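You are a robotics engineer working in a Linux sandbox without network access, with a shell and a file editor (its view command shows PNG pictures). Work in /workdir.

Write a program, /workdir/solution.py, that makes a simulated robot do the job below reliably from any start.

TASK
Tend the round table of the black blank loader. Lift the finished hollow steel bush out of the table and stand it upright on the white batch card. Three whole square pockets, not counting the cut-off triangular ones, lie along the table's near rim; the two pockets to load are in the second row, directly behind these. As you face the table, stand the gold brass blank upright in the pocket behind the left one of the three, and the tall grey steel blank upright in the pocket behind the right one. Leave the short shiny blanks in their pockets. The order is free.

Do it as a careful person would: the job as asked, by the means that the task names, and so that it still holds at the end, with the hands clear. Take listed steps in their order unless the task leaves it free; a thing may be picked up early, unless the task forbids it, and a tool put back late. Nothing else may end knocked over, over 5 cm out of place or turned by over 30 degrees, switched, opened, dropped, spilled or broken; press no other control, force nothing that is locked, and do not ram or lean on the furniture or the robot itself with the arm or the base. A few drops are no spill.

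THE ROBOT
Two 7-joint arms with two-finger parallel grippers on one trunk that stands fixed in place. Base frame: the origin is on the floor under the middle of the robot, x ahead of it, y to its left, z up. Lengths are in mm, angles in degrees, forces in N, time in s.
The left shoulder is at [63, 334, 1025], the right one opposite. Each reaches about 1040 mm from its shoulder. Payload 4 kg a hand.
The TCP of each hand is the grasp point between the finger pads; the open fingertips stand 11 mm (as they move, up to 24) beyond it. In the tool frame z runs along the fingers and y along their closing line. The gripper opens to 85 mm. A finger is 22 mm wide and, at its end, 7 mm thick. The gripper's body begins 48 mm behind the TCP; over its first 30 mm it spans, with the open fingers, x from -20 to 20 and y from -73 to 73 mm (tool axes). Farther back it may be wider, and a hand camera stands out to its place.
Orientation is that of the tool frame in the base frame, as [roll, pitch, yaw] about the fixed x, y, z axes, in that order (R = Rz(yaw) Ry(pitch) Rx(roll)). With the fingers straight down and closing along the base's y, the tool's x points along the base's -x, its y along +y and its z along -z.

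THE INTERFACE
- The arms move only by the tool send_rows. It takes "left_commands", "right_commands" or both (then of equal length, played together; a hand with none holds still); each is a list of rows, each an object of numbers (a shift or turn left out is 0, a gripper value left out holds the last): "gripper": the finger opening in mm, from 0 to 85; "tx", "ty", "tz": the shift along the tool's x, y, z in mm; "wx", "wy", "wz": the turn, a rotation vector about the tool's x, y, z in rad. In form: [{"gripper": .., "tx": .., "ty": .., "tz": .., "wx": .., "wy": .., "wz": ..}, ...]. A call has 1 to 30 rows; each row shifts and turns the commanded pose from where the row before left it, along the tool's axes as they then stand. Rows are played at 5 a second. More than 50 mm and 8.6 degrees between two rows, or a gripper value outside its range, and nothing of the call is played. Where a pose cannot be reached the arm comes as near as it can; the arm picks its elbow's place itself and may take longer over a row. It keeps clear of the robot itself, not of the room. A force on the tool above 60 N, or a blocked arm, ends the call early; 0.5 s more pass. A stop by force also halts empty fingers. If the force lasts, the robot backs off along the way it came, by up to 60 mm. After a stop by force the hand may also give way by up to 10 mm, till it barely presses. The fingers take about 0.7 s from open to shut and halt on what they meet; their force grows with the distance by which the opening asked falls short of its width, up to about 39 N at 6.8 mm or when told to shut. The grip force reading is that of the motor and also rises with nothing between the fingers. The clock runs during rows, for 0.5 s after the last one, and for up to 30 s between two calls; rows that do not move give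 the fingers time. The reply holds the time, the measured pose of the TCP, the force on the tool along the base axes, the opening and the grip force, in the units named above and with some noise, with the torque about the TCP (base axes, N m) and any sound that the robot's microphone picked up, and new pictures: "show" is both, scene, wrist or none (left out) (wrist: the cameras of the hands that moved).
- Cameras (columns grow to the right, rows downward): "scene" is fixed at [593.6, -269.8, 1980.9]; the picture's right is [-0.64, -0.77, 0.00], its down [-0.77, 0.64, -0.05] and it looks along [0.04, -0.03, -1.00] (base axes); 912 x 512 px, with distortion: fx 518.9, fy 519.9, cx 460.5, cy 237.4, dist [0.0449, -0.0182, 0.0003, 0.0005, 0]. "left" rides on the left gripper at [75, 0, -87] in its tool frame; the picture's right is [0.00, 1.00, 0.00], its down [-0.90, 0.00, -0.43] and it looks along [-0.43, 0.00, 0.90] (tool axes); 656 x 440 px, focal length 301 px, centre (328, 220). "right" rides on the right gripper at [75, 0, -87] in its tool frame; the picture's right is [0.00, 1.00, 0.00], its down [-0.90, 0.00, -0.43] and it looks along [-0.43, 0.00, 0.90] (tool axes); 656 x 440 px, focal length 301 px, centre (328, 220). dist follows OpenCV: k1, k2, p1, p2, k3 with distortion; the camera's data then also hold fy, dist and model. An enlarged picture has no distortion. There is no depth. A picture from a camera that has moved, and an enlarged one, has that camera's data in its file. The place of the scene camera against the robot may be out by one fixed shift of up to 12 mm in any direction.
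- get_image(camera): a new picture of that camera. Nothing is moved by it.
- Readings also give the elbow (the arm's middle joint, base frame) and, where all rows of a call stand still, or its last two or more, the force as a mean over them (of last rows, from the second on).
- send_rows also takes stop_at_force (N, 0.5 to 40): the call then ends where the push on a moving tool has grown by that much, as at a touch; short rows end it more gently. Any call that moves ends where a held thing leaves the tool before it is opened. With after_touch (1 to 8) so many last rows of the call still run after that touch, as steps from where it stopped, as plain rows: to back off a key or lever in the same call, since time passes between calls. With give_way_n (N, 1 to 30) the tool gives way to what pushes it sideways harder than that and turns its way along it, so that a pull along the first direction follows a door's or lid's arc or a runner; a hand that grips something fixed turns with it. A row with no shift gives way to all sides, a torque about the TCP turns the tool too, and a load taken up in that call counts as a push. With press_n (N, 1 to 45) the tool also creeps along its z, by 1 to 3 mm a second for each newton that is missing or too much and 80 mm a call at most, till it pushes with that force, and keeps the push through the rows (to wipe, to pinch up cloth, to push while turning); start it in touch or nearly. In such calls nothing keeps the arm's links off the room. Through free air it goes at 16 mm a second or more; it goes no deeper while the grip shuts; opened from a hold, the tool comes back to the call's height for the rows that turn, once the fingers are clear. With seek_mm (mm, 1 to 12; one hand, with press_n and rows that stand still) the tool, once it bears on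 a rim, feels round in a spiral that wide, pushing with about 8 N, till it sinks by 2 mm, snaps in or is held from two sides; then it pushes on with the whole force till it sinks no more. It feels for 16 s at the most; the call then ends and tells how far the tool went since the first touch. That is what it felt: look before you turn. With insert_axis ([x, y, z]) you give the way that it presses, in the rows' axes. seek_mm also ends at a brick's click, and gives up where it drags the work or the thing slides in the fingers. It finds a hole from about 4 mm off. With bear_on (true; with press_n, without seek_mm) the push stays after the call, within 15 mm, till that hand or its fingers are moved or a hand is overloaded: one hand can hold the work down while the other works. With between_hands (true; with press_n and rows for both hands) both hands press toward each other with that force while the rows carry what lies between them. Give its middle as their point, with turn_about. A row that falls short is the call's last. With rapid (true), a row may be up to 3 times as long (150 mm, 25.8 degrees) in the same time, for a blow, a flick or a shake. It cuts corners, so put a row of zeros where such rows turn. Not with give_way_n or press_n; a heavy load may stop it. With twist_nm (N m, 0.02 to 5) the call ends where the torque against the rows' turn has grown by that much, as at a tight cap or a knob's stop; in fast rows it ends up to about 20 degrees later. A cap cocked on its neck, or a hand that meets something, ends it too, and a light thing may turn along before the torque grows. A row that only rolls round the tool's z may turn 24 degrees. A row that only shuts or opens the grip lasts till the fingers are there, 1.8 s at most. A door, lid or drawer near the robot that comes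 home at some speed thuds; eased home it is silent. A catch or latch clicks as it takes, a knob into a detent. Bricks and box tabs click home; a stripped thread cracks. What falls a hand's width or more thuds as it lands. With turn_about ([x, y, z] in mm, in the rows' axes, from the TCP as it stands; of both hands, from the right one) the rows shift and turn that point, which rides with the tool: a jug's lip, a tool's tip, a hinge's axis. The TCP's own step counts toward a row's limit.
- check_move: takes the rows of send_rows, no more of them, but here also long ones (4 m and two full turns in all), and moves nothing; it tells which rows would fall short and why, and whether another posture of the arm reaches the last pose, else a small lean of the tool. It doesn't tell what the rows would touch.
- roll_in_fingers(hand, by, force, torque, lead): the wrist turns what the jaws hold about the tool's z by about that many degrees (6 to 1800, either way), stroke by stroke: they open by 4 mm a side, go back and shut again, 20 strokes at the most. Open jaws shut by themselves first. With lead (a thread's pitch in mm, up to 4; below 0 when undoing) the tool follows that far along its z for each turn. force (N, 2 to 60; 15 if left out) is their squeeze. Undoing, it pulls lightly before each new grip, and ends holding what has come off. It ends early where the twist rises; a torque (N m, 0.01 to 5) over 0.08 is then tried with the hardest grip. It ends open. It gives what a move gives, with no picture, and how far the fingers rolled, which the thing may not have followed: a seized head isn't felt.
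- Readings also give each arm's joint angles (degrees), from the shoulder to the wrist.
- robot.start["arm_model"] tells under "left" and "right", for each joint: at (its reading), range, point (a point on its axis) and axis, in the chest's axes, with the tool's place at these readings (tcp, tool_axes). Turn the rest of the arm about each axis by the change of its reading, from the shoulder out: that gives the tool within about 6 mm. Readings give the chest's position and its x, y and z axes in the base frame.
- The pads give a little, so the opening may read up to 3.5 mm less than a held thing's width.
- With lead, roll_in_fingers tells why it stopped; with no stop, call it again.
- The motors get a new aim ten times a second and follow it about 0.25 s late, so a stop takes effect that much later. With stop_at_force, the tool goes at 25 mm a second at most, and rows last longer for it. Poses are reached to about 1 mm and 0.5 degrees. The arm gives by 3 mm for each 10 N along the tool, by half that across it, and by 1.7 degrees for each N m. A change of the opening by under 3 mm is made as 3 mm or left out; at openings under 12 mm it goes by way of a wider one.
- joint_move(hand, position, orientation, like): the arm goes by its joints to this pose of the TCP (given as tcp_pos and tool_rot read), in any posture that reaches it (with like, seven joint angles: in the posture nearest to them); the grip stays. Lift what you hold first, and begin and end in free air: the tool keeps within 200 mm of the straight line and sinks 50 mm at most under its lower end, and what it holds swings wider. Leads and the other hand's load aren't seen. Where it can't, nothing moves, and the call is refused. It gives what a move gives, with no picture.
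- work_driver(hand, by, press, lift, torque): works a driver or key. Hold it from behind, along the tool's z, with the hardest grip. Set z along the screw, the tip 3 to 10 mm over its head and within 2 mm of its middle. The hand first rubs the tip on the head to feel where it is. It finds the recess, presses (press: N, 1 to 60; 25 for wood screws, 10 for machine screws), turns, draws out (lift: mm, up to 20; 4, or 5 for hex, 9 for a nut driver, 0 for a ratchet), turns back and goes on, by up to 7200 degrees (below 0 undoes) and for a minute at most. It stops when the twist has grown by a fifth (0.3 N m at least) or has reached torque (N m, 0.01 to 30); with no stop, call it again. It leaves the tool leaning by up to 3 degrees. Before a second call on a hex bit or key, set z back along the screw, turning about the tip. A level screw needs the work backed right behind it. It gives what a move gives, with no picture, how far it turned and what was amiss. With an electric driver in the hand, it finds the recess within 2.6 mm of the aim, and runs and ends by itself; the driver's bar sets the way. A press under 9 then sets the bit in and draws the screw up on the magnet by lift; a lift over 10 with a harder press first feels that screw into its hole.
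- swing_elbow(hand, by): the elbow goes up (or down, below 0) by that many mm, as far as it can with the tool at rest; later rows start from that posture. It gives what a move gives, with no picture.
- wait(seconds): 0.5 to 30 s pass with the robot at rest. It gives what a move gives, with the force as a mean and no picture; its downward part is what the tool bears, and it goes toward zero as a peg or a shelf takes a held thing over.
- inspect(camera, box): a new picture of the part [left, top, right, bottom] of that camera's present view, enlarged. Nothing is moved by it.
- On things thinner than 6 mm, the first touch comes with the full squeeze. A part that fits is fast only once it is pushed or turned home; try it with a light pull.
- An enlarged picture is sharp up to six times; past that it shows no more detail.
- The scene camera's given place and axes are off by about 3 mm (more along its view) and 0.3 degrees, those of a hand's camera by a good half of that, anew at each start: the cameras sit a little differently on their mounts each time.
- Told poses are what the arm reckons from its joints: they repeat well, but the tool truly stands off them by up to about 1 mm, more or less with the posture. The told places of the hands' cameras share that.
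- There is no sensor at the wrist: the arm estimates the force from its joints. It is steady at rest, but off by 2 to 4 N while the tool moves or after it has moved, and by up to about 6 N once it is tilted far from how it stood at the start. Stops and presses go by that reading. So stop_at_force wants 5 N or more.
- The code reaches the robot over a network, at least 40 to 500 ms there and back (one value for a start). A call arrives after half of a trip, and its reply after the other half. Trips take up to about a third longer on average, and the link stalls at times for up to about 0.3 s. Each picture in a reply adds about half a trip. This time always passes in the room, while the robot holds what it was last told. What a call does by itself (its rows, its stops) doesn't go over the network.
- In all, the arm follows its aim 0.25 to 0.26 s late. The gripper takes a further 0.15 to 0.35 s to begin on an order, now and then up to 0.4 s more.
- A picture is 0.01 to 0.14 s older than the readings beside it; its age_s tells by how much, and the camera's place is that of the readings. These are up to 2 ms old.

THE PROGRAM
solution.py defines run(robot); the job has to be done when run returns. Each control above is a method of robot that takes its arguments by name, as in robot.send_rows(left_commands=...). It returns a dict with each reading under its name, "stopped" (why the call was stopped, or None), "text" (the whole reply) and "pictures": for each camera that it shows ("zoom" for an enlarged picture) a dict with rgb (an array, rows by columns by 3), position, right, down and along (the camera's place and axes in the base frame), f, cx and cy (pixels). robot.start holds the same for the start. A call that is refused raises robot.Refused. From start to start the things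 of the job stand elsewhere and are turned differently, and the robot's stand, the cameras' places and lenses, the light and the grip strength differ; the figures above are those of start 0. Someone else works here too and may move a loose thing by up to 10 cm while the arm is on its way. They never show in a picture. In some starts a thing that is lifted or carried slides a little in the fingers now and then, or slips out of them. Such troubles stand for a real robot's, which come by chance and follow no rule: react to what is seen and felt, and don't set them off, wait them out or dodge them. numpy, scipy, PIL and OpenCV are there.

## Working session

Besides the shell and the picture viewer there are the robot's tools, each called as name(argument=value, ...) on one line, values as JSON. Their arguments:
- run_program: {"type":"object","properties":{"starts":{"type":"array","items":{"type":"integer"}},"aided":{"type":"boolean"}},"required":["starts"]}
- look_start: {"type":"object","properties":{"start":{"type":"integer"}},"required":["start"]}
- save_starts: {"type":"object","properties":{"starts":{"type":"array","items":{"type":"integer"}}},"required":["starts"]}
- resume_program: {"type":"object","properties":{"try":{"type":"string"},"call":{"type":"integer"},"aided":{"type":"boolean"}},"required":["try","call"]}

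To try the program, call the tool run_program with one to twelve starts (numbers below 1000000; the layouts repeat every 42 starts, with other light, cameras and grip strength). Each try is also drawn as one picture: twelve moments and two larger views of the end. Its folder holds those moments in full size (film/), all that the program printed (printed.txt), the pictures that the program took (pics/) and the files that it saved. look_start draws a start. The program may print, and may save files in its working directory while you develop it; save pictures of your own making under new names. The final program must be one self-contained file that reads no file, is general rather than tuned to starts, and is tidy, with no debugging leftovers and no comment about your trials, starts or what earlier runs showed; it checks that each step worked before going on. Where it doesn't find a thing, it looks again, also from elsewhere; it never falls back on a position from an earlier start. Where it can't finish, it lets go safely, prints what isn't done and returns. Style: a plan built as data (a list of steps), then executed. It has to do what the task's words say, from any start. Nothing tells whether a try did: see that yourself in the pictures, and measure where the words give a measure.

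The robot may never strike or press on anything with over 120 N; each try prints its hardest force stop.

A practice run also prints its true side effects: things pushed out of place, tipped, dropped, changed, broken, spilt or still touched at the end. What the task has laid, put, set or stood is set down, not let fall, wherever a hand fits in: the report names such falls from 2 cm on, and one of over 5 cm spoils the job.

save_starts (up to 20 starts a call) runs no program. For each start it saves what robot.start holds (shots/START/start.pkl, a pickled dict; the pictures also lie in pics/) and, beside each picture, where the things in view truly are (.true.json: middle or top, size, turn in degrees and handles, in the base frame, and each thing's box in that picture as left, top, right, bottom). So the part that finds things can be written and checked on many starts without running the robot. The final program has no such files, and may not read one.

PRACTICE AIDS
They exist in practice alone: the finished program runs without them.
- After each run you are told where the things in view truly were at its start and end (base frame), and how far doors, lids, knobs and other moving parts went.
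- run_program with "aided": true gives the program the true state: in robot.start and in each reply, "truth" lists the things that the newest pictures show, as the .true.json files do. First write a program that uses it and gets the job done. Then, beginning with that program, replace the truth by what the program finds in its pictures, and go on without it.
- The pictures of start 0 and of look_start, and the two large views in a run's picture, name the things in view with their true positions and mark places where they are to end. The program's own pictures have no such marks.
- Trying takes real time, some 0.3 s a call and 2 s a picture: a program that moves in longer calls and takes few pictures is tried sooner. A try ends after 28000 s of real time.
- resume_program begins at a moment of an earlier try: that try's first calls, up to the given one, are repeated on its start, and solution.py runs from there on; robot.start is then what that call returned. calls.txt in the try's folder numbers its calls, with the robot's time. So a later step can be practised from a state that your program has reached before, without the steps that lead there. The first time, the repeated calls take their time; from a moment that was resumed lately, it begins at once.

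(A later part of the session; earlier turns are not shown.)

```bash
cd /workdir && cat src/4_job.py; cat src/9_dev.py; cat ed.py
```

```text
# ---------------------------------------------------------------- the robot

class Trouble(Exception):
    """An attempt went wrong; looking again and trying anew may help."""


class NotFound(Trouble):
    """A thing was not seen from any of the places to look from."""


def tool_pose(position, heading, lean):
    """Fingers down, then leaned forward toward the heading, with the camera on top."""
    return frame(position, turn("z", heading) @ turn("y", -lean) @ np.diag([1.0, -1.0, -1.0]))


# Poses in free air with their joint angles, for each arm with its wrist bent down or up.
POSTURES = {
    ("left", "down"): (tool_pose((400, 480, 1200), 0, 45), (35, -22, 0, 110, 30, 50, 0)),
    ("left", "up"): (tool_pose((600, 400, 1020), 10, 60), (0, 14, 0, 130, 0, -28, 0)),
    ("right", "down"): (tool_pose((420, -360, 1200), 0, 50), (-10, -26, 0, 117, 0, 39, 0)),
    ("right", "up"): (tool_pose((600, -350, 1020), 0, 60), (0, 14, 0, 130, 0, -28, 0)),
}


class Arm:
    """One arm with its camera. Its poses are in the frame that from_base leads to."""

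    def __init__(self, robot, side):
        self.robot, self.side = robot, side
        self.from_base = np.eye(4)
        self.wrist = None
        self.note(robot.start)

    def note(self, reply):
        self.measured = frame(reply[f"{self.side}_tcp_pos"], turn("xyz", reply[f"{self.side}_tool_rot"]))
        self.aim = self.measured
        self.gap, self.elbow = reply[f"{self.side}_finger_gap"], reply[f"{self.side}_elbow"]

    @property
    def pose(self):
        return self.from_base @ self.measured

    @property
    def shoulder(self):
        return apply(self.from_base, SHOULDERS[self.side])

    def is_at(self, pose, distance=4.0):
        return apart(self.pose, pose, distance, 3.0) < 1

    def send(self, rows, **options):
        reply = self.robot.send_rows(**{f"{self.side}_commands": rows}, **options)
        self.note(reply)
        return reply["stopped"]

    def move(self, corners, pace, touch=None):
        """Go straight from corner to corner at pace mm a row; tell why it stopped, if it did."""
        poses = [self.aim]
        for corner in corners:
            poses += between(poses[-1], inverse(self.from_base) @ corner, pace, 7.0)
        size = 30 if touch else 10
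        for first in range(0, len(poses) - 1, size):
            batch = poses[first:first + size + 1]
            steps = [inverse(a) @ b for a, b in zip(batch, batch[1:])]
            rows = [dict(zip(("tx", "ty", "tz", "wx", "wy", "wz"),
                             np.r_[step[:3, 3], Rotation.from_matrix(step[:3, :3]).as_rotvec()].tolist()))
                    for step in steps]
            stopped = self.send(rows, **({"stop_at_force": touch} if touch else {}))
            if stopped:
                return stopped
            if not self.is_at(self.from_base @ batch[-1], 6.0):
                return "the arm fell short"
            # Rows go on from the commanded pose, which the measured one only scatters round.
            self.aim = blend(batch[-1], self.measured, 0.35)
            if not touch:
                self.raise_elbow()
        return None

    def raise_elbow(self):
        """The elbow drifts aside as the tool moves, while the planning counts on its being high."""
        wrists, forearm, _ = forearms(self.measured[None], np.array(SHOULDERS[self.side]))
        sunk = (wrists - FOREARM * forearm)[0, 2] - self.elbow[2]
        if sunk > 30:
            with suppress(self.robot.Refused):
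                self.note(self.robot.swing_elbow(hand=self.side, by=float(sunk - 5)))

    def grip(self, gap):
        if gap == 0 or abs(gap - self.gap) > 3:
            aim = self.aim
            self.send([{"gripper": float(gap)}])
            self.aim = aim

    def take_posture(self, wrist):
        pose, joints = POSTURES[self.side, wrist]
        angles = Rotation.from_matrix(pose[:3, :3]).as_euler("xyz", degrees=True)
        self.note(self.robot.joint_move(hand=self.side, position=pose[:3, 3].tolist(),
                                        orientation=angles.tolist(), like=list(joints)))
        self.wrist = wrist

    def picture(self):
        return self.robot.get_image(camera=self.side)["pictures"][self.side]

    def view(self, picture=None, hidden=()):
        """What the camera sees past the hand."""
        boxes = [apply(self.pose, lattice(*spans)) for *spans, _ in hand_boxes(self.gap)[:7]]
        return View(picture or self.picture(), self.from_base, boxes + list(hidden))


# ---------------------------------------------------------------- the job

Step = namedtuple("Step", "part place")
POCKETS = {"left pocket": PITCH, "right pocket": -PITCH}

# The bush has to make room for the brass blank, and on the card it would stand in that blank's way.
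PLAN = [
    Step(STEEL, "right pocket"),
    Step(BUSH, "ledge"),
    Step(BRASS, "left pocket"),
    Step(BUSH, "card"),
]

# Places to look from: hand, position, heading and lean.
LOOKOUTS = [
    ("right", (-200, 0, 160), 0, 42),
    ("left", (-270, 620, 170), -10, 42),
    ("right", (-300, 250, 130), 25, 48),
    ("right", (-230, -280, 160), 0, 40),
    ("left", (-190, 740, 120), 0, 45),
    ("left", (-300, 480, 90), -35, 48),
    ("right", (-290, 0, 70), 30, 45),
]
SEEN = 0.58             # least score of a part that counts as found
SEEN_HELD = 0.5
SEEN_CARD, SEEN_CARD_AGAIN = 0.75, 0.5
SEEN_LOADER = 0.4
ATTEMPTS = 12

# A part in a hand: its pose in the tool frame, and how far off the hand's camera sees that pose.
Hold = namedtuple("Hold", "arm part held camera_error")


class Job:
    def __init__(self, robot):
        self.robot = robot
        self.arms = {side: Arm(robot, side) for side in ("right", "left")}
        self.parts = {}                         # where each part was last seen
        self.missing = {STEEL, BRASS, BUSH}     # parts that have to be looked for
        self.card = None
        self.holding = None

    # ----- looking

    def find_loader(self):
        for arm in reversed(self.arms.values()):
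            home = POSTURES[arm.side, "down"][0]
            arm.move([frame(home[:3, 3] - (40, 0, 0), arm.pose[:3, :3])], 40)
            arm.grip(85)
            arm.take_posture("down")
        arm = self.arms["right"]
        for shift in ((0, 0, 0), (0, -150, 40), (0, 120, 40), (60, 0, 0)):
            if any(shift):
                arm.move([frame(shift) @ POSTURES["right", "down"][0]], 40)
            score, place = find_loader(arm.view())
            if score > SEEN_LOADER:
                break
        else:
            raise NotFound("the round table was not found")
        self.use_loader_frame(place)
        self.travel(arm, tool_pose(*LOOKOUTS[0][1:]))
        score, place = find_loader(View(arm.picture(), np.eye(4)), place)
        if score > SEEN_LOADER * 0.6:
            self.use_loader_frame(place)

    def use_loader_frame(self, place):
        for arm in self.arms.values():
            arm.from_base = inverse(frame((place[0], place[1], POCKET_HEIGHT), turn("z", place[2])))

    def survey(self):
        """Look from one place after another until the card and the missing parts are found."""
        earlier = []
        for side, *lookout in LOOKOUTS:
            if self.card is not None and not self.missing:
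                return
            arm = self.take_turn(side, "down")
            self.travel(arm, tool_pose(*lookout))
            arm.grip(85)
            view = arm.view()
            self.note_card(view)
            ahead = view.position + view.axes[:, 2] * (view.position[2] + 50) / -view.axes[2, 2]
            for part in sorted(self.missing):
                if self.note_part(part, find_part(view, part, UPRIGHT, ahead, 330)) or part not in self.parts:
                    continue
                # The grid is full of outlines like a lying part's, so that takes a second view to confirm it.
                for score, pose in find_part(view, part, FALLEN, ahead, 330) if earlier else ():
                    if score >= SEEN and part in self.missing:
                        self.note_part(part, [match for other in earlier
                                              for match in find_part(other, part, FALLEN, middle_of(part, pose), 5)
                                              if abs(match[1][:3, 2] @ pose[:3, 2]) > 0.98])
            earlier.append(view)

    def note_part(self, part, matches):
        score, pose = best_of(matches)
        if score >= SEEN:
            self.parts[part] = pose
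            self.missing.discard(part)
        return score >= SEEN

    def note_card(self, view):
        """Near its last place the card counts even when the hand hides some of it."""
        score, pose = find_card(view)
        if score >= SEEN_CARD or (score >= SEEN_CARD_AGAIN and self.card is not None
                                  and np.linalg.norm((pose - self.card)[:3, 3]) < 115):
            self.card = pose

    def look_again(self, view, part):
        """Update where a part is, and with it any other that shows up away from its last place."""
        for other, pose in self.others(part).items():
            if not has_fallen(pose) and not over_table(pose):
                matches = find_part(view, other, UPRIGHT[:1], pose[:3, 3], 115)
                self.note_part(other, [match for match in matches if match[0] > SEEN + 0.1])
        rests = FALLEN if has_fallen(self.parts[part]) else UPRIGHT
        near = middle_of(part, self.parts[part])
        if not (self.note_part(part, find_part(view, part, rests, near, 15))
                or self.note_part(part, find_part(view, part, UPRIGHT, near, 130))):
            self.missing.add(part)
            raise Trouble(f"the {part.name} is not where it was")

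    def others(self, part):
        return {other: pose for other, pose in self.parts.items() if other != part}

    # ----- moving with an empty hand

    def travel(self, arm, pose):
        for _ in range(3):
            if arm.is_at(pose) or not arm.move(free_way(arm.pose, pose, arm.gap, self.parts), 30):
                return
        arm.wrist = None
        raise Trouble(f"the {arm.side} arm did not get where it was sent")

    def park(self, arm):
        home = arm.from_base @ POSTURES[arm.side, "down"][0]
        if arm.wrist == "down" and arm.is_at(home):
            return
        for axes in (home[:3, :3], None, home[:3, :3], None):
            goal = frame(home[:3, 3], arm.pose[:3, :3] if axes is None else axes)
            arm.move(free_way(arm.pose, goal, arm.gap, self.parts), 30)
            if np.linalg.norm((arm.pose - home)[:3, 3]) < 120:
                arm.take_posture("down")
                return
        raise Trouble(f"the {arm.side} arm did not get home")

    def take_turn(self, side, wrist):
        """Only one arm works at a time; the other waits at home. The wrist changes its bend in free air."""
        for arm in sorted(self.arms.values(), key=lambda arm: arm.side == side):
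            if arm.side != side or arm.wrist != wrist:
                self.park(arm)
        if self.arms[side].wrist != wrist:
            self.arms[side].take_posture(wrist)
        return self.arms[side]

    # ----- where parts go

    def free_spots(self, part, near):
        """Places on the lane that are clear of the card and of other parts, the nearest first."""
        spots = [np.array([LANE, y, LEDGE_TOP]) for y in np.arange(-300.0, LEDGE_LEFT - 70, 25)]
        spots = [spot for spot in spots if off_card(self.card, spot) > part.flange + 12
                 and abs(spot[1] - POSTS[0][1]) > 70
                 and all(np.linalg.norm(spot - middle_of(*other)) > 95 for other in self.others(part).items())]
        return [frame(spot) for spot in sorted(spots, key=lambda spot: abs(spot[1] - near))]

    def goals(self, step):
        if step.place in POCKETS:
            return [table_pose(0, POCKETS[step.place], 0)]
        if step.place == "card":
            return [frame(self.card[:3, 3] - (shift, 0, 0)) for shift in (0, 10)]
        return self.free_spots(step.part, -PITCH / 2)[:3]

    def holds(self, step):
        pose = self.parts.get(step.part)
        if pose is None or step.part in self.missing or has_fallen(pose):
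            return False
        if step.place in POCKETS:
            return in_pocket(pose) and np.abs(on_table(pose[:3, 3])[:2] - (0, POCKETS[step.place])).max() < POCKET_HALF
        if step.place == "card":
            return self.card is not None and off_card(self.card, pose[:3, 3]) < -step.part.flange
        return not over_table(pose) and pose[1, 3] < 0

    def choose(self, step):
        """The transfer for a step; failing that, one that brings the part to a better place."""
        part, start = step.part, self.parts[step.part]
        goals = [] if has_fallen(start) else self.goals(step)
        goals += self.free_spots(part, start[1, 3] - (0 if has_fallen(start) else 100))[:12:2]
        for goal, arm in product(goals, self.arms.values()):
            transfer = plan_transfer(part, start, goal, arm.shoulder, arm.side, self.others(part), self.card)
            if transfer:
                return transfer
        self.missing.add(part)
        raise Trouble(f"no hand has a clear way with the {part.name}")

    # ----- handling

    def approach(self, step):
        """Bring open fingers round the part. It is looked at all the way, since it may be moved."""
        part = step.part
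        for _ in range(6):
            transfer = self.choose(step)
            arm = self.take_turn(transfer.reach.side, transfer.reach.wrist)
            planned = middle_of(part, self.parts[part])
            grasp = transfer.stages[0].poses[0] @ inverse(transfer.held)
            stand_off = backed_off(grasp, STAND_OFF)
            self.travel(arm, stand_off)
            arm.grip(opening(part))
            for back, pace, touch in ((42, 13, None), (0, 5, 12), (None, None, None)):
                try:
                    self.look_again(arm.view(), part)
                    shift = middle_of(part, self.parts[part]) - planned
                    if np.linalg.norm(shift) > 7:
                        break
                    if back is None:
                        return arm, transfer
                    stopped = arm.move([frame(shift) @ backed_off(grasp, back)], pace, touch)
                    if stopped:
                        raise Trouble(f"on the way to the {part.name}: {stopped}")
                except Trouble:
                    arm.move([stand_off], 13)
                    raise
            arm.move([stand_off], 13)
        raise Trouble(f"the {part.name} does not stay in place")

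    def close_on(self, arm, part, transfer):
        arm.grip(0)
        score, seen = find_held(View(arm.picture(), inverse(arm.measured)), part, transfer.held, can_swing=False)
        if abs(arm.gap - 2 * part.radius) > 4 or score < SEEN_HELD:
            self.release(arm, part)
            raise Trouble(f"the fingers did not close on the {part.name}")
        # The fingers centre the part and it still rests, so an offset seen aside or along it is the camera's own.
        held = transfer.held @ frame((inverse(transfer.held) @ seen)[:3, 3] * ((0, 0, 1) if has_fallen(self.parts[part])
                                                                               else (1, 0, 0)))
        self.holding = Hold(arm, part, held, seen @ inverse(held))

    def check_hold(self, picture):
        """Update how the part sits in the fingers; tell whether it has shifted."""
        arm, part, held, camera_error = self.holding
        if arm.gap < 2 * part.radius - 6:
            self.lose()
        score, seen = find_held(View(picture, inverse(arm.measured)), part, camera_error @ held)
        now = inverse(camera_error) @ seen
        if score < SEEN_HELD or apart(held, now, 3.0, 3.0) < 1:
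            return False
        self.holding = self.holding._replace(held=now)
        return True

    def lose(self):
        arm, part = self.holding[:2]
        self.holding = None
        self.missing.add(part)
        arm.grip(opening(part))
        arm.move([frame((0, 0, 70)) @ arm.pose], 15)
        raise Trouble(f"the {part.name} slipped out of the fingers")

    def carry(self, step, transfer):
        """Follow the stages; plan anew when the part shifts in the fingers or the card is moved."""
        arm, part = self.holding[:2]
        _, *stages, last = transfer.stages
        goal, to_card = last.poses[0], step.place == "card" and off_card(self.card, last.poses[0][:3, 3]) < 0
        for _ in range(80):
            if not stages:
                return goal
            stage = stages.pop(0)
            stopped = arm.move([pose @ inverse(self.holding.held) for pose in stage.poses], stage.pace, stage.touch)
            picture = arm.picture()
            shifted = self.check_hold(picture)
            here = arm.pose @ self.holding.held
            goals = [goal] if stopped or shifted else []
            if to_card and np.linalg.norm((here - goal)[:2, 3]) < 150:
                box = lattice(*[(-part.flange, part.flange)] * 2, (0, part.height))
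                self.note_card(arm.view(picture, [apply(here, box)]))
                if off_card(self.card, goal[:3, 3]) > -part.flange - 5:
                    goals = self.goals(step)
            if not goals:
                continue
            spots = self.free_spots(part, here[1, 3])[:4]
            unsure = apart(transfer.held, self.holding.held, 10, 6) > 1 and not over_table(here)
            replanned = self.replan(spots + goals if unsure and over_table(goal) else goals + spots, transfer.reach)
            _, *stages, last = replanned.stages
            goal = last.poses[0]
            to_card = to_card and off_card(self.card, goal[:3, 3]) < 0
        raise Trouble(f"the {part.name} did not get to its place")

    def replan(self, goals, reach):
        arm, part, held, _ = self.holding
        here, others = arm.pose @ held, self.others(part)
        start = standing(here[:3, 3], here[:3, 2])
        for goal in goals:
            goal = standing(goal[:3, 3], goal[:3, 2])
            stages = way(part, start, goal, others, self.card)
            transfer = choose_spins(part, held, start, stages, goal, reach, others, arm.pose)
            if transfer:
                return transfer
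        raise Trouble(f"there is no clear way on with the {part.name}")

    def set_down(self, goal):
        """Lower the part until it bears on its place."""
        arm, part = self.holding[:2]
        depth = 7.0
        for _ in range(8):
            touched = arm.move([goal @ frame((0, 0, -depth)) @ inverse(self.holding.held)], 3, 7)
            self.check_hold(arm.picture())
            offset = inverse(goal) @ arm.pose @ self.holding.held
            if angle_between(offset[:3, 2], UP) > 5 or np.linalg.norm(offset[:2, 3]) > 6:
                arm.move([goal @ frame((0, 0, max(offset[2, 3], 0) + 6)) @ inverse(self.holding.held)], 3)
            elif touched and offset[2, 3] < 6:
                return
            elif not touched:
                depth += 3
        raise Trouble(f"the {part.name} did not come to rest")

    def release(self, arm, part):
        arm.grip(opening(part))
        self.holding = None
        arm.move([backed_off(arm.pose, STAND_OFF)], 12)

    def let_go(self):
        """Put down whatever is held, as gently as may be."""
        if self.holding is None:
            return
        arm, part, held, _ = self.holding
        for _ in range(2):
            arm.move([frame((0, 0, LEDGE_TOP - arm.pose[2, 3])) @ arm.pose], 4, 8)
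        self.parts[part] = arm.pose @ held
        self.missing.add(part)
        self.release(arm, part)

    def attempt(self, step):
        if step.part in self.missing or self.card is None:
            self.survey()
        if step.part in self.missing or self.card is None:
            raise NotFound(f"the {step.part.name if self.card is not None else 'card'} was not found")
        if self.holds(step):
            return
        arm, transfer = self.approach(step)
        self.close_on(arm, step.part, transfer)
        goal = self.carry(step, transfer)
        self.set_down(goal)
        self.release(arm, step.part)
        self.parts[step.part] = goal
        view = arm.view()
        self.note_card(view)
        self.look_again(view, step.part)

    def do(self, step):
        for _ in range(ATTEMPTS):
            try:
                self.attempt(step)
            except (Trouble, self.robot.Refused) as trouble:
                print(f"{step.part.name} to the {step.place}: {trouble}")
                self.let_go()
                if isinstance(trouble, NotFound):
                    return
            if self.holds(step):
                return


def run(robot):
    job = Job(robot)
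    job.find_loader()
    for step in PLAN:
        job.do(step)
    for arm in job.arms.values():
        job.park(arm)
    for step in PLAN:
        if step.place != "ledge" and not job.holds(step):
            print(f"Not done: the {step.part.name} is not in the {step.place}.")


# ======== development logger
import pickle as _pk, time as _tm, traceback as _tb
_f=open('log.txt','w'); _S={'t':0,'truth':{},'n':0,'O':None,'job':None}
np.set_printoptions(suppress=True,precision=1,linewidth=200)
def _log(*a): _f.write('%6.1f '%_S['t']+' '.join(str(x) for x in a)+'\n'); _f.flush()
_print=print
def print(*a):
    _log('PRINT',*a)
    if 'Not done' in a[0]: _print(a[0][:70])
_N={'steel blank':'steel blank','brass blank':'brass blank','bush':'turned bush'}
class _Rob:
    def __init__(s,r):
        s.r=r; s.start=r.start; s.Refused=r.Refused; s.k=0; s.upd(r.start)
    def upd(s,rep):
        _S['t']=rep.get('time',_S['t'])
        for x in rep.get('truth') or []:
            o=_S['truth'].get(x['name']); j=_S['job']
            if x['name']=='first loading pocket': _S['O']=np.array(x['top'])-[0,92,0]
            if o and 'centre' in x and 'short' not in x['name'] and np.linalg.norm(np.subtract(o['centre'],x['centre']))>3.5 and not(j and j.holding and _N[j.holding[1].name]==x['name']):
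                _log('MOVED',x['name'],o['centre']-_S['O'],x['centre']-_S['O'],x['tilt'],x['yaw'])
            _S['truth'][x['name']]=x
    def __getattr__(s,n):
        def f(**k):
            s.k+=1; rep=getattr(s.r,n)(**k); s.upd(rep); j=_S['job']
            for c in (rep.get('pictures') or {}).values():
                a=j.arms.get(k.get('camera'))
                d=dict(c); d['rgb']=cv2.imencode('.png',c['rgb'])[1]; d['truth']=dict(_S['truth']); d['O']=_S['O']
                if a: d.update(tool=a.measured,gap=a.gap,side=a.side,from_base=a.from_base,hold=j.holding and (j.holding[1].name,j.holding[2],j.holding[3]))
                _pk.dump(d,open('q%03d.pkl'%_S['n'],'wb')); _S['n']+=1
            if n in('send_rows','joint_move','swing_elbow'):
                h=k.get('hand') or ('left' if 'left_commands' in k else 'right'); a=j.arms[h]
                T=frame(rep[h+'_tcp_pos'],turn('xyz',rep[h+'_tool_rot'])); P=a.from_base@T; z=P[:3,2]; ex=''
                if j.holding and _N[j.holding[1].name] in _S['truth']:
                    x=_S['truth'][_N[j.holding[1].name]]; H=T@j.holding[2]
                    ex='HELDERR %s tilt %d/%.0f'%(apply(inverse(H),x['centre'])-[0,0,j.holding[1].height/2],x['tilt'],angle_between(H[:3,2],UP))
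                _log('#%d'%s.k,h[0],n[:4],len(k.get(h+'_commands',[])),P[:3,3],'az %.0f ln %.0f'%(np.degrees(np.arctan2(z[1],z[0])),angle_between(z,-UP)),'g',rep[h+'_finger_gap'],'F',np.array(rep[h+'_wrist_force']),'q',np.round(rep[h+'_joint angles']).astype(int),'el',np.round(np.subtract(rep[h+'_elbow'],SHOULDERS[h])).astype(int),ex,('STOP '+rep['stopped'][30:70]) if rep['stopped'] else '',rep.get('heard',''))
            return rep
        return f
def _wrap(name,fmt):
    g=globals()[name]
    def w(*a,**k):
        t=_tm.process_time(); r=g(*a,**k); _log('   ',name,'pic',_S['n']-1,fmt(r,*a),'(%.1fs)'%(_tm.process_time()-t)); return r
    globals()[name]=w
def _err(name,p):
    x=_S['truth'].get(name)
    return '' if x is None else 'err %s'%(apply(inverse(_S['job'].arms['right'].from_base),p)-x['centre'])
def _fp(r,v,p,rests,near,reach):
    r=best_of(r)
    return '%s%s r%d %.2f '%(p.name,' LY' if rests[0].lying else '',reach,r[0])+('' if r[1] is None else '%s ax %s %s'%(middle_of(p,r[1]),r[1][:3,2],_err(_N[p.name],middle_of(p,r[1]))))
_wrap('find_part',_fp)
_wrap('find_card',lambda r,*a:'%.2f '%r[0]+('' if r[1] is None else '%s %s'%(r[1][:2,3],_err('batch card',r[1][:3,3]))))
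_wrap('find_loader',lambda r,*a:'%.2f %s %s'%(r[0],r[1],_S['O']))
_wrap('find_held',lambda r,v,p,h,*a:'%.2f d %s ang %.1f'%(r[0],apply(inverse(h),middle_of(p,r[1]))-[0,0,p.height/2],angle_between(h[:3,2],r[1][:3,2])))
_wrap('plan_transfer',lambda r,p,s,g,sh,side,*a:'%s %s->%s '%(side,s[:3,3],g[:3,3])+('None' if r is None else 'cost %.1f lean %.0f tcp %s'%(r.cost,angle_between(r.held[:3,2],-UP),inverse(r.held)[:3,3])))
_init=Job.__init__
def _i(s,r): _S['job']=s; _init(s,r)
Job.__init__=_i
_run=run
def run(robot):
    try: _run(_Rob(robot))
    except Exception: _log('CRASH',_tb.format_exc()); raise
    if _S['O'] is not None:
        for n in ('steel blank','brass blank'): _log('END',n,on_table(_S['truth'][n]['centre']-_S['O']),_S['truth'][n]['tilt'])
        _log('END bush',np.subtract(_S['truth']['turned bush']['centre'],_S['truth']['batch card']['centre']),_S['truth']['turned bush']['tilt'])
def sub(f,old,new,count=1):
    p='src/'+f; s=open(p).read()
    assert s.count(old)>=1,(f,old)
    assert count!=1 or s.count(old)==1,('multi',f,old)
    open(p,'w').write(s.replace(old,new))
def span(f,a,b,new):
    p='src/'+f; s=open(p).read(); i=s.index(a); j=s.index(b,i) if b else len(s)
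    open(p,'w').write(s[:i]+new+s[j:])
H,V,P,J,D='1_head.py','2_vision.py','3_plan.py','4_job.py','9_dev.py'
```

View /workdir/start0/pics/000_scene.png

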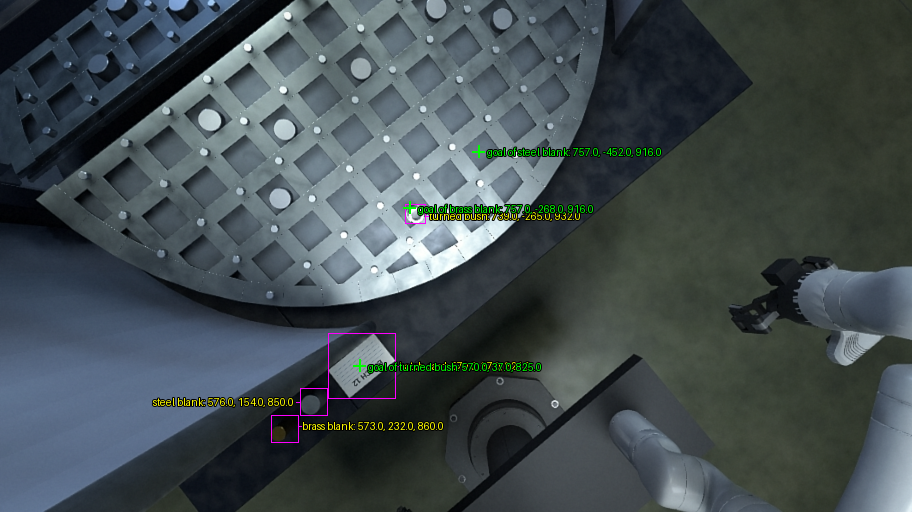

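```bash
cd /workdir && ls runs runs/008_start4 | head -80; cat lg.py; cat sq.py; cat u.py; python lg.py runs/008_start4 runs/008_start24 | cut -c1-220
```

```text
runs:
003_start1
004_start1
005_start0
005_start10
005_start11
005_start12
005_start2
005_start3
005_start4
005_start5
005_start6
005_start7
005_start8
005_start9
006_start1
007_start0
007_start1
007_start11
007_start2
007_start4
007_start5
007_start6
007_start8
008_start0
008_start11
008_start12
008_start16
008_start18
008_start2
008_start24
008_start4
008_start5
008_start6
008_start7
008_start8

runs/008_start4:
calls.txt
film
film.png
log.txt
pics
printed.txt
q000.pkl
q001.pkl
q002.pkl
q003.pkl
q004.pkl
q005.pkl
q006.pkl
q007.pkl
q008.pkl
q009.pkl
q010.pkl
q011.pkl
q012.pkl
q013.pkl
q014.pkl
q015.pkl
q016.pkl
q017.pkl
q018.pkl
q019.pkl
q020.pkl
q021.pkl
q022.pkl
q023.pkl
q024.pkl
q025.pkl
q026.pkl
q027.pkl
q028.pkl
q029.pkl
q030.pkl
q031.pkl
q032.pkl
q033.pkl
q034.pkl
q035.pkl
import sys,re,numpy as np
def nums(s): return np.array([float(x) for x in s.split()])
for d in sys.argv[1:]:
    L=open(d+'/log.txt').read().split('\n'); print('==',d); prev=''; Q=[]; sw=0; minp=[]; 
    for k,l in enumerate(L):
        t=l[:7]
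        m=re.search(r'#(\d+) (\w) (\w+) (\d+) (\[.*?\]) (az \S+ ln \S+) g (\S+) F (\[.*?\]) q \[(.*?)\]',l)
        if m:
            prev=l; pm=m; Q.append(nums(m.group(9))) if int(m.group(1))>4 else 0; sw+=m.group(3)=='swin'
            z=nums(m.group(5)[1:-1]); F=nums(m.group(8)[1:-1])
            if ('STOP' in l and 'force on the tool changed' not in l) or np.linalg.norm(F)>14: print(t,'#'+m.group(1),m.group(5),m.group(6),'F',m.group(8),l[l.find('STOP'):][:40] if 'STOP' in l else '')
        elif 'find_held' in l and 'HELDERR' in prev:
            h=re.search(r'pic (\d+) (\S+) d \[(.*)\] ang (\S+)',l)
            if np.linalg.norm(nums(h.group(3)))>5 or float(h.group(4))>3 or float(h.group(2))<.55: print(t,'held',h.group(0),'#'+pm.group(1),'at',pm.group(5),prev[prev.find('HELDERR')+8:].strip()[:36])
        elif 'plan_tr' in l:
            if 'None' not in l: print(t,re.sub(r' +',' ',l[l.find('pic'):l.find('tcp')]))
        elif re.search('PRINT|MOVED|CRASH|FORCED',l) or not re.match(r' *\d',l) and l: print(l[:150])
    Q=np.array(Q); print('   swings',sw,'qmin',Q.min(0),'qmax',Q.max(0)); print('  ',' '.join(re.sub(r' +',' ',l[11:]) for l in L if ' END ' in l))
from u import *
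import sys,glob
def Q(d,i):
    c=pickle.load(open(f'{d}/q{int(i):03d}.pkl','rb')); c['rgb']=cv2.imdecode(c['rgb'],1); return c
if __name__=='__main__':
    ims=[]
    for d,idx in zip(sys.argv[1::2],sys.argv[2::2]):
        for i in idx.split(','):
            im=np.ascontiguousarray(gam(Q('runs/'+d,i)['rgb'],.75))
            if im.shape[1]!=656: im=np.ascontiguousarray(cv2.resize(im,(656,int(656*im.shape[0]/im.shape[1])))[:440])
            cv2.putText(im,d+' '+i,(5,20),0,.6,(255,255,0),2); ims.append(im)
    save('v/a.png',grid(ims,3 if len(ims)>4 else 2))
import numpy as np, cv2, pickle, json
from PIL import Image
def proj(c,P):
    P=np.asarray(P,float); d=P-np.asarray(c['position'])
    z=d@np.asarray(c['along']); x=d@np.asarray(c['right'])/z; y=d@np.asarray(c['down'])/z
    if c.get('dist') is not None:
        k1,k2,p1,p2,k3=c['dist']; r2=x*x+y*y; g=1+k1*r2+k2*r2*r2+k3*r2**3
        x,y=x*g+2*p1*x*y+p2*(r2+2*x*x), y*g+p1*(r2+2*y*y)+2*p2*x*y
    return np.stack([c['cx']+c['f']*x,c['cy']+c.get('fy',c['f'])*y],-1)
def ray(c,uv):
    uv=np.asarray(uv,float)
    x=(uv[...,0]-c['cx'])/c['f']; y=(uv[...,1]-c['cy'])/c.get('fy',c['f'])
    if c.get('dist') is not None:
        q=cv2.undistortPoints(np.stack([x,y],-1).reshape(-1,1,2),np.eye(3),np.asarray(c['dist'],float)).reshape(uv.shape); x,y=q[...,0],q[...,1]
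    d=x[...,None]*np.asarray(c['right'])+y[...,None]*np.asarray(c['down'])+np.asarray(c['along'])
    return d/np.linalg.norm(d,axis=-1,keepdims=True)
def hit(c,uv,p0,n=(0,0,1)):
    d=ray(c,uv); o=np.asarray(c['position']); n=np.asarray(n,float)
    return o+d*(((np.asarray(p0)-o)@n)/(d@n))[...,None]
def tri(obs):
    A=np.zeros((3,3));b=np.zeros(3)
    for c,uv in obs:
        d=ray(c,uv);M=np.eye(3)-np.outer(d,d);A+=M;b+=M@c['position']
    return np.linalg.solve(A,b)
def ortho(c,o,ex,ey,W,H):
    j,i=np.meshgrid(np.arange(W),np.arange(H))
    P=np.asarray(o)+j[...,None]*np.asarray(ex)+i[...,None]*np.asarray(ey)
    m=proj(c,P).astype(np.float32)
    return cv2.remap(c['rgb'],m[...,0],m[...,1],cv2.INTER_CUBIC)
def start(s):
    st=pickle.load(open(f'shots/{s}/start.pkl','rb'))
    t={}
    for cam in('scene','left','right'):
        t.update({x['name']:x for x in json.load(open(f'shots/{s}/pics/000_{cam}.true.json'))['things']})
    return st,t
def gam(im,g=0.6): return (255*(im/255.)**g).astype(np.uint8)
def save(p,im): Image.fromarray(im).save(p)
def grid(ims,n):
    h=max(i.shape[0] for i in ims);w=max(i.shape[1] for i in ims)
    o=np.zeros((h*((len(ims)+n-1)//n),w*n,3),np.uint8)
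    for k,i in enumerate(ims):
        if i.ndim==2: i=np.dstack([i]*3)
        o[h*(k//n):h*(k//n)+i.shape[0],w*(k%n):w*(k%n)+i.shape[1]]=i
    return o
== runs/008_start4
  36.8  pic 3 right [-195.6 668.6 -96. ]->[ 0. -92. 0.] cost 12.6 lean 63 
  54.6 MOVED steel blank [-194.  671.  -66.] [-194.  609.  -66.] 0 -32.0
  56.0 MOVED steel blank [-194.  609.  -66.] [-194.  601.  -66.] 0 -32.0
  57.5 PRINT steel blank to the right pocket: the steel blank is not where it was
  85.7  pic 6 right [-195.3 597.6 -96. ]->[ 0. -92. 0.] cost 12.1 lean 56 
 113.6 MOVED batch card [-184.  490.  -95.] [-183.  472.  -91.] 4 85.0
 113.6  held pic 14 0.75 d [ -0.    0.5 -19.4] ang 0.0 #55 at [-208.5  536.8  -35.2] [ -3.4  -1.5 -16.3] tilt 4/0
 129.2  pic 22 right [-205.8 600.4 -96. ]->[ 0. -92. 0.] cost 12.0 lean 56 
 144.4  held pic 29 0.79 d [ -0.8   0.3 -16.7] ang 1.2 #86 at [-208.   556.5  -36.3] [ -1.9  -0.5 -16.2] tilt 0/1
 158.3  pic 35 right [-205.2 600.5 -96. ]->[ 0. -92. 0.] cost 12.0 lean 56 
 194.8  held pic 54 0.83 d [ 14.5  -0.4 -14.1] ang 0.0 #138 at [-210.     2.9  -37.9] [ 13.3  -0.4 -14.6] tilt 0/0
 204.2  pic 58 right [-205.3 26.3 -96. ]->[ 0. -92. 0.] cost 11.2 lean 56 
 227.7  held pic 70 0.90 d [ -7.5  -0.6 -15.6] ang 0.0 #171 at [-23.3 -92.7  56.1] [ -8.2  -0.  -16.5] tilt 15/15 STOP 
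 234.9  pic 72 right [-13.4 93.1 -3.6]->[-203. -50. -96.] cost 13.0 lean 56 
 248.4  #190 [-24.8  88.4  66.9] az 31 ln 69 F [-3.7  2.8 -1.5] STOP  the held thing left the tool; the 
 252.4 PRINT bush to the ledge: the bush slipped out of the fingers
 269.7  pic 79 right [-9.1 93.5 -2.4]->[-203. -50. -96.] cost 12.8 lean 56 
 310.4  pic 93 right [-181. 761.7 -96. ]->[ 0. 92. 0.] cost 11.3 lean 63 
 347.3  held pic 110 0.85 d [ 15.1   0.  -14.5] ang 0.0 #268 at [-208.4  284.6  -38.6] [ 13.9  -0.3 -15.7] tilt 0/0
 350.5  #272 [-215.1  229.7  -26.4] az 60 ln 63 F [-2.6  2.9 -2.3] STOP  the held thing left the tool; the 
 353.7 PRINT brass blank to the left pocket: the brass blank slipped out of the fingers
 368.2  pic 113 right [-201.8 288.8 -96. ]->[ 0. 92. 0.] cost 9.0 lean 56 
 394.8  held pic 120 0.84 d [ -8.   -0.  -15.1] ang 0.7 #299 at [-210.    96.   -37.2] [ -9.1   0.1 -15.3] tilt 0/0
 404.8  pic 124 right [-203.6 101.8 -96. ]->[ 0. 92. 0.] cost 8.6 lean 56 
 432.1  pic 136 right [-203.2 -45.7 -96. ]->[-184.2 472. -94. ] cost 10.2 lean 56 
 448.4  held pic 143 0.96 d [-14.1   0.1  -9.9] ang 0.2 #348 at [-207.7  142.8  -55.3] [-15.2  -0.9 -10.2] tilt 0/0
   swings 5 qmin [ -73.  -39.  -51.   62. -164.  -65. -124.] qmax [ 69.  67.  35. 143. 131.  51. 169.]
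   steel blank [ -2.2 -89. 30.6] 15 brass blank [-1.5 95. 40.8] 15 bush [-1. 2. 21.] 0
== runs/008_start24
  36.9  pic 3 right [-185.2 600.5 -96. ]->[ 0. -92. 0.] cost 12.6 lean 56 
  52.7 MOVED steel blank [-187.  601.  -66.] [-128.  608.  -66.] 0 -5.0
  54.2 MOVED steel blank [-128.  608.  -66.] [-123.  608.  -66.] 0 -5.0
  55.9  pic 4 right [-122.2 610.2 -96. ]->[ 0. -92. 0.] cost 12.5 lean 63 
  87.7  held pic 22 0.92 d [ 15.3   0.3 -17.6] ang 0.7 #57 at [-205.6  300.9  -36.8] [ 13.7   0.1 -17.7] tilt 0/1
  89.3  held pic 23 0.92 d [ -0.4  -1.  -12.4] ang 0.0 #59 at [-204.6  300.   -24.1] [ -2.    0.1 -12.8] tilt 0/0
  93.3  #63 [-214.3  231.3  -12.5] az 60 ln 64 F [-0.6 -2.   1.9] STOP  the held thing left the tool; the 
  96.8 PRINT steel blank to the right pocket: the steel blank slipped out of the fingers
 112.2  pic 26 right [-204.4 281.7 -96. ]->[ 0. -92. 0.] cost 12.1 lean 56 
 142.3  held pic 34 0.98 d [-11.7   0.4 -15.9] ang 0.2 #92 at [-207.    -9.2  -36.4] [-14.   -0.1 -16. ] tilt 0/0
 142.3 PRINT steel blank to the right pocket: there is no clear way on with the steel blank
 166.4  pic 35 right [-212.6 -4.1 -96. ]->[ 0. -92. 0.] cost 10.0 lean 56 
 206.3  pic 47 right [-12.7 95.2 -3.4]->[-203. -50. -96.] cost 12.9 lean 56 
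 240.9  pic 61 right [-200.8 666.5 -96. ]->[ 0. 92. 0.] cost 8.4 lean 63 
 258.8  held pic 66 0.84 d [ -1.9   0.2 -14.2] ang 0.5 #173 at [-206.   661.7  -38.7] [ -3.1  -0.7 -15.6] tilt 0/0
 270.8  pic 70 right [-202.7 674.5 -96. ]->[ 0. 92. 0.] cost 8.5 lean 63 
 282.9  held pic 76 0.93 d [ 16.1  -0.3 -17.8] ang 1.0 #194 at [-205.9  573.5  -37.2] [ 14.7  -0.5 -17.3] tilt 0/1
 292.7  pic 80 right [-202.3 599.4 -96. ]->[ 0. 92. 0.] cost 8.3 lean 63 
 340.1  pic 102 right [-202.1 -50.3 -96. ]->[-181.2 497.5 -94. ] cost 10.0 lean 56 
 359.2  held pic 110 0.95 d [-16.8   0.2  -9.3] ang 0.5 #265 at [-207.3  243.4  -55.6] [-18.3  -0.1  -9.9] tilt 0/0
   swings 3 qmin [ -59.  -38.  -35.   87. -163.  -61. -127.] qmax [ 64.  58.  35. 141. 133.  51. 167.]
   steel blank [ -1.2 -93. 30.3] 15 brass blank [ 0.4 89. 40.3] 15 bush [ 1. -5. 21.] 0
```

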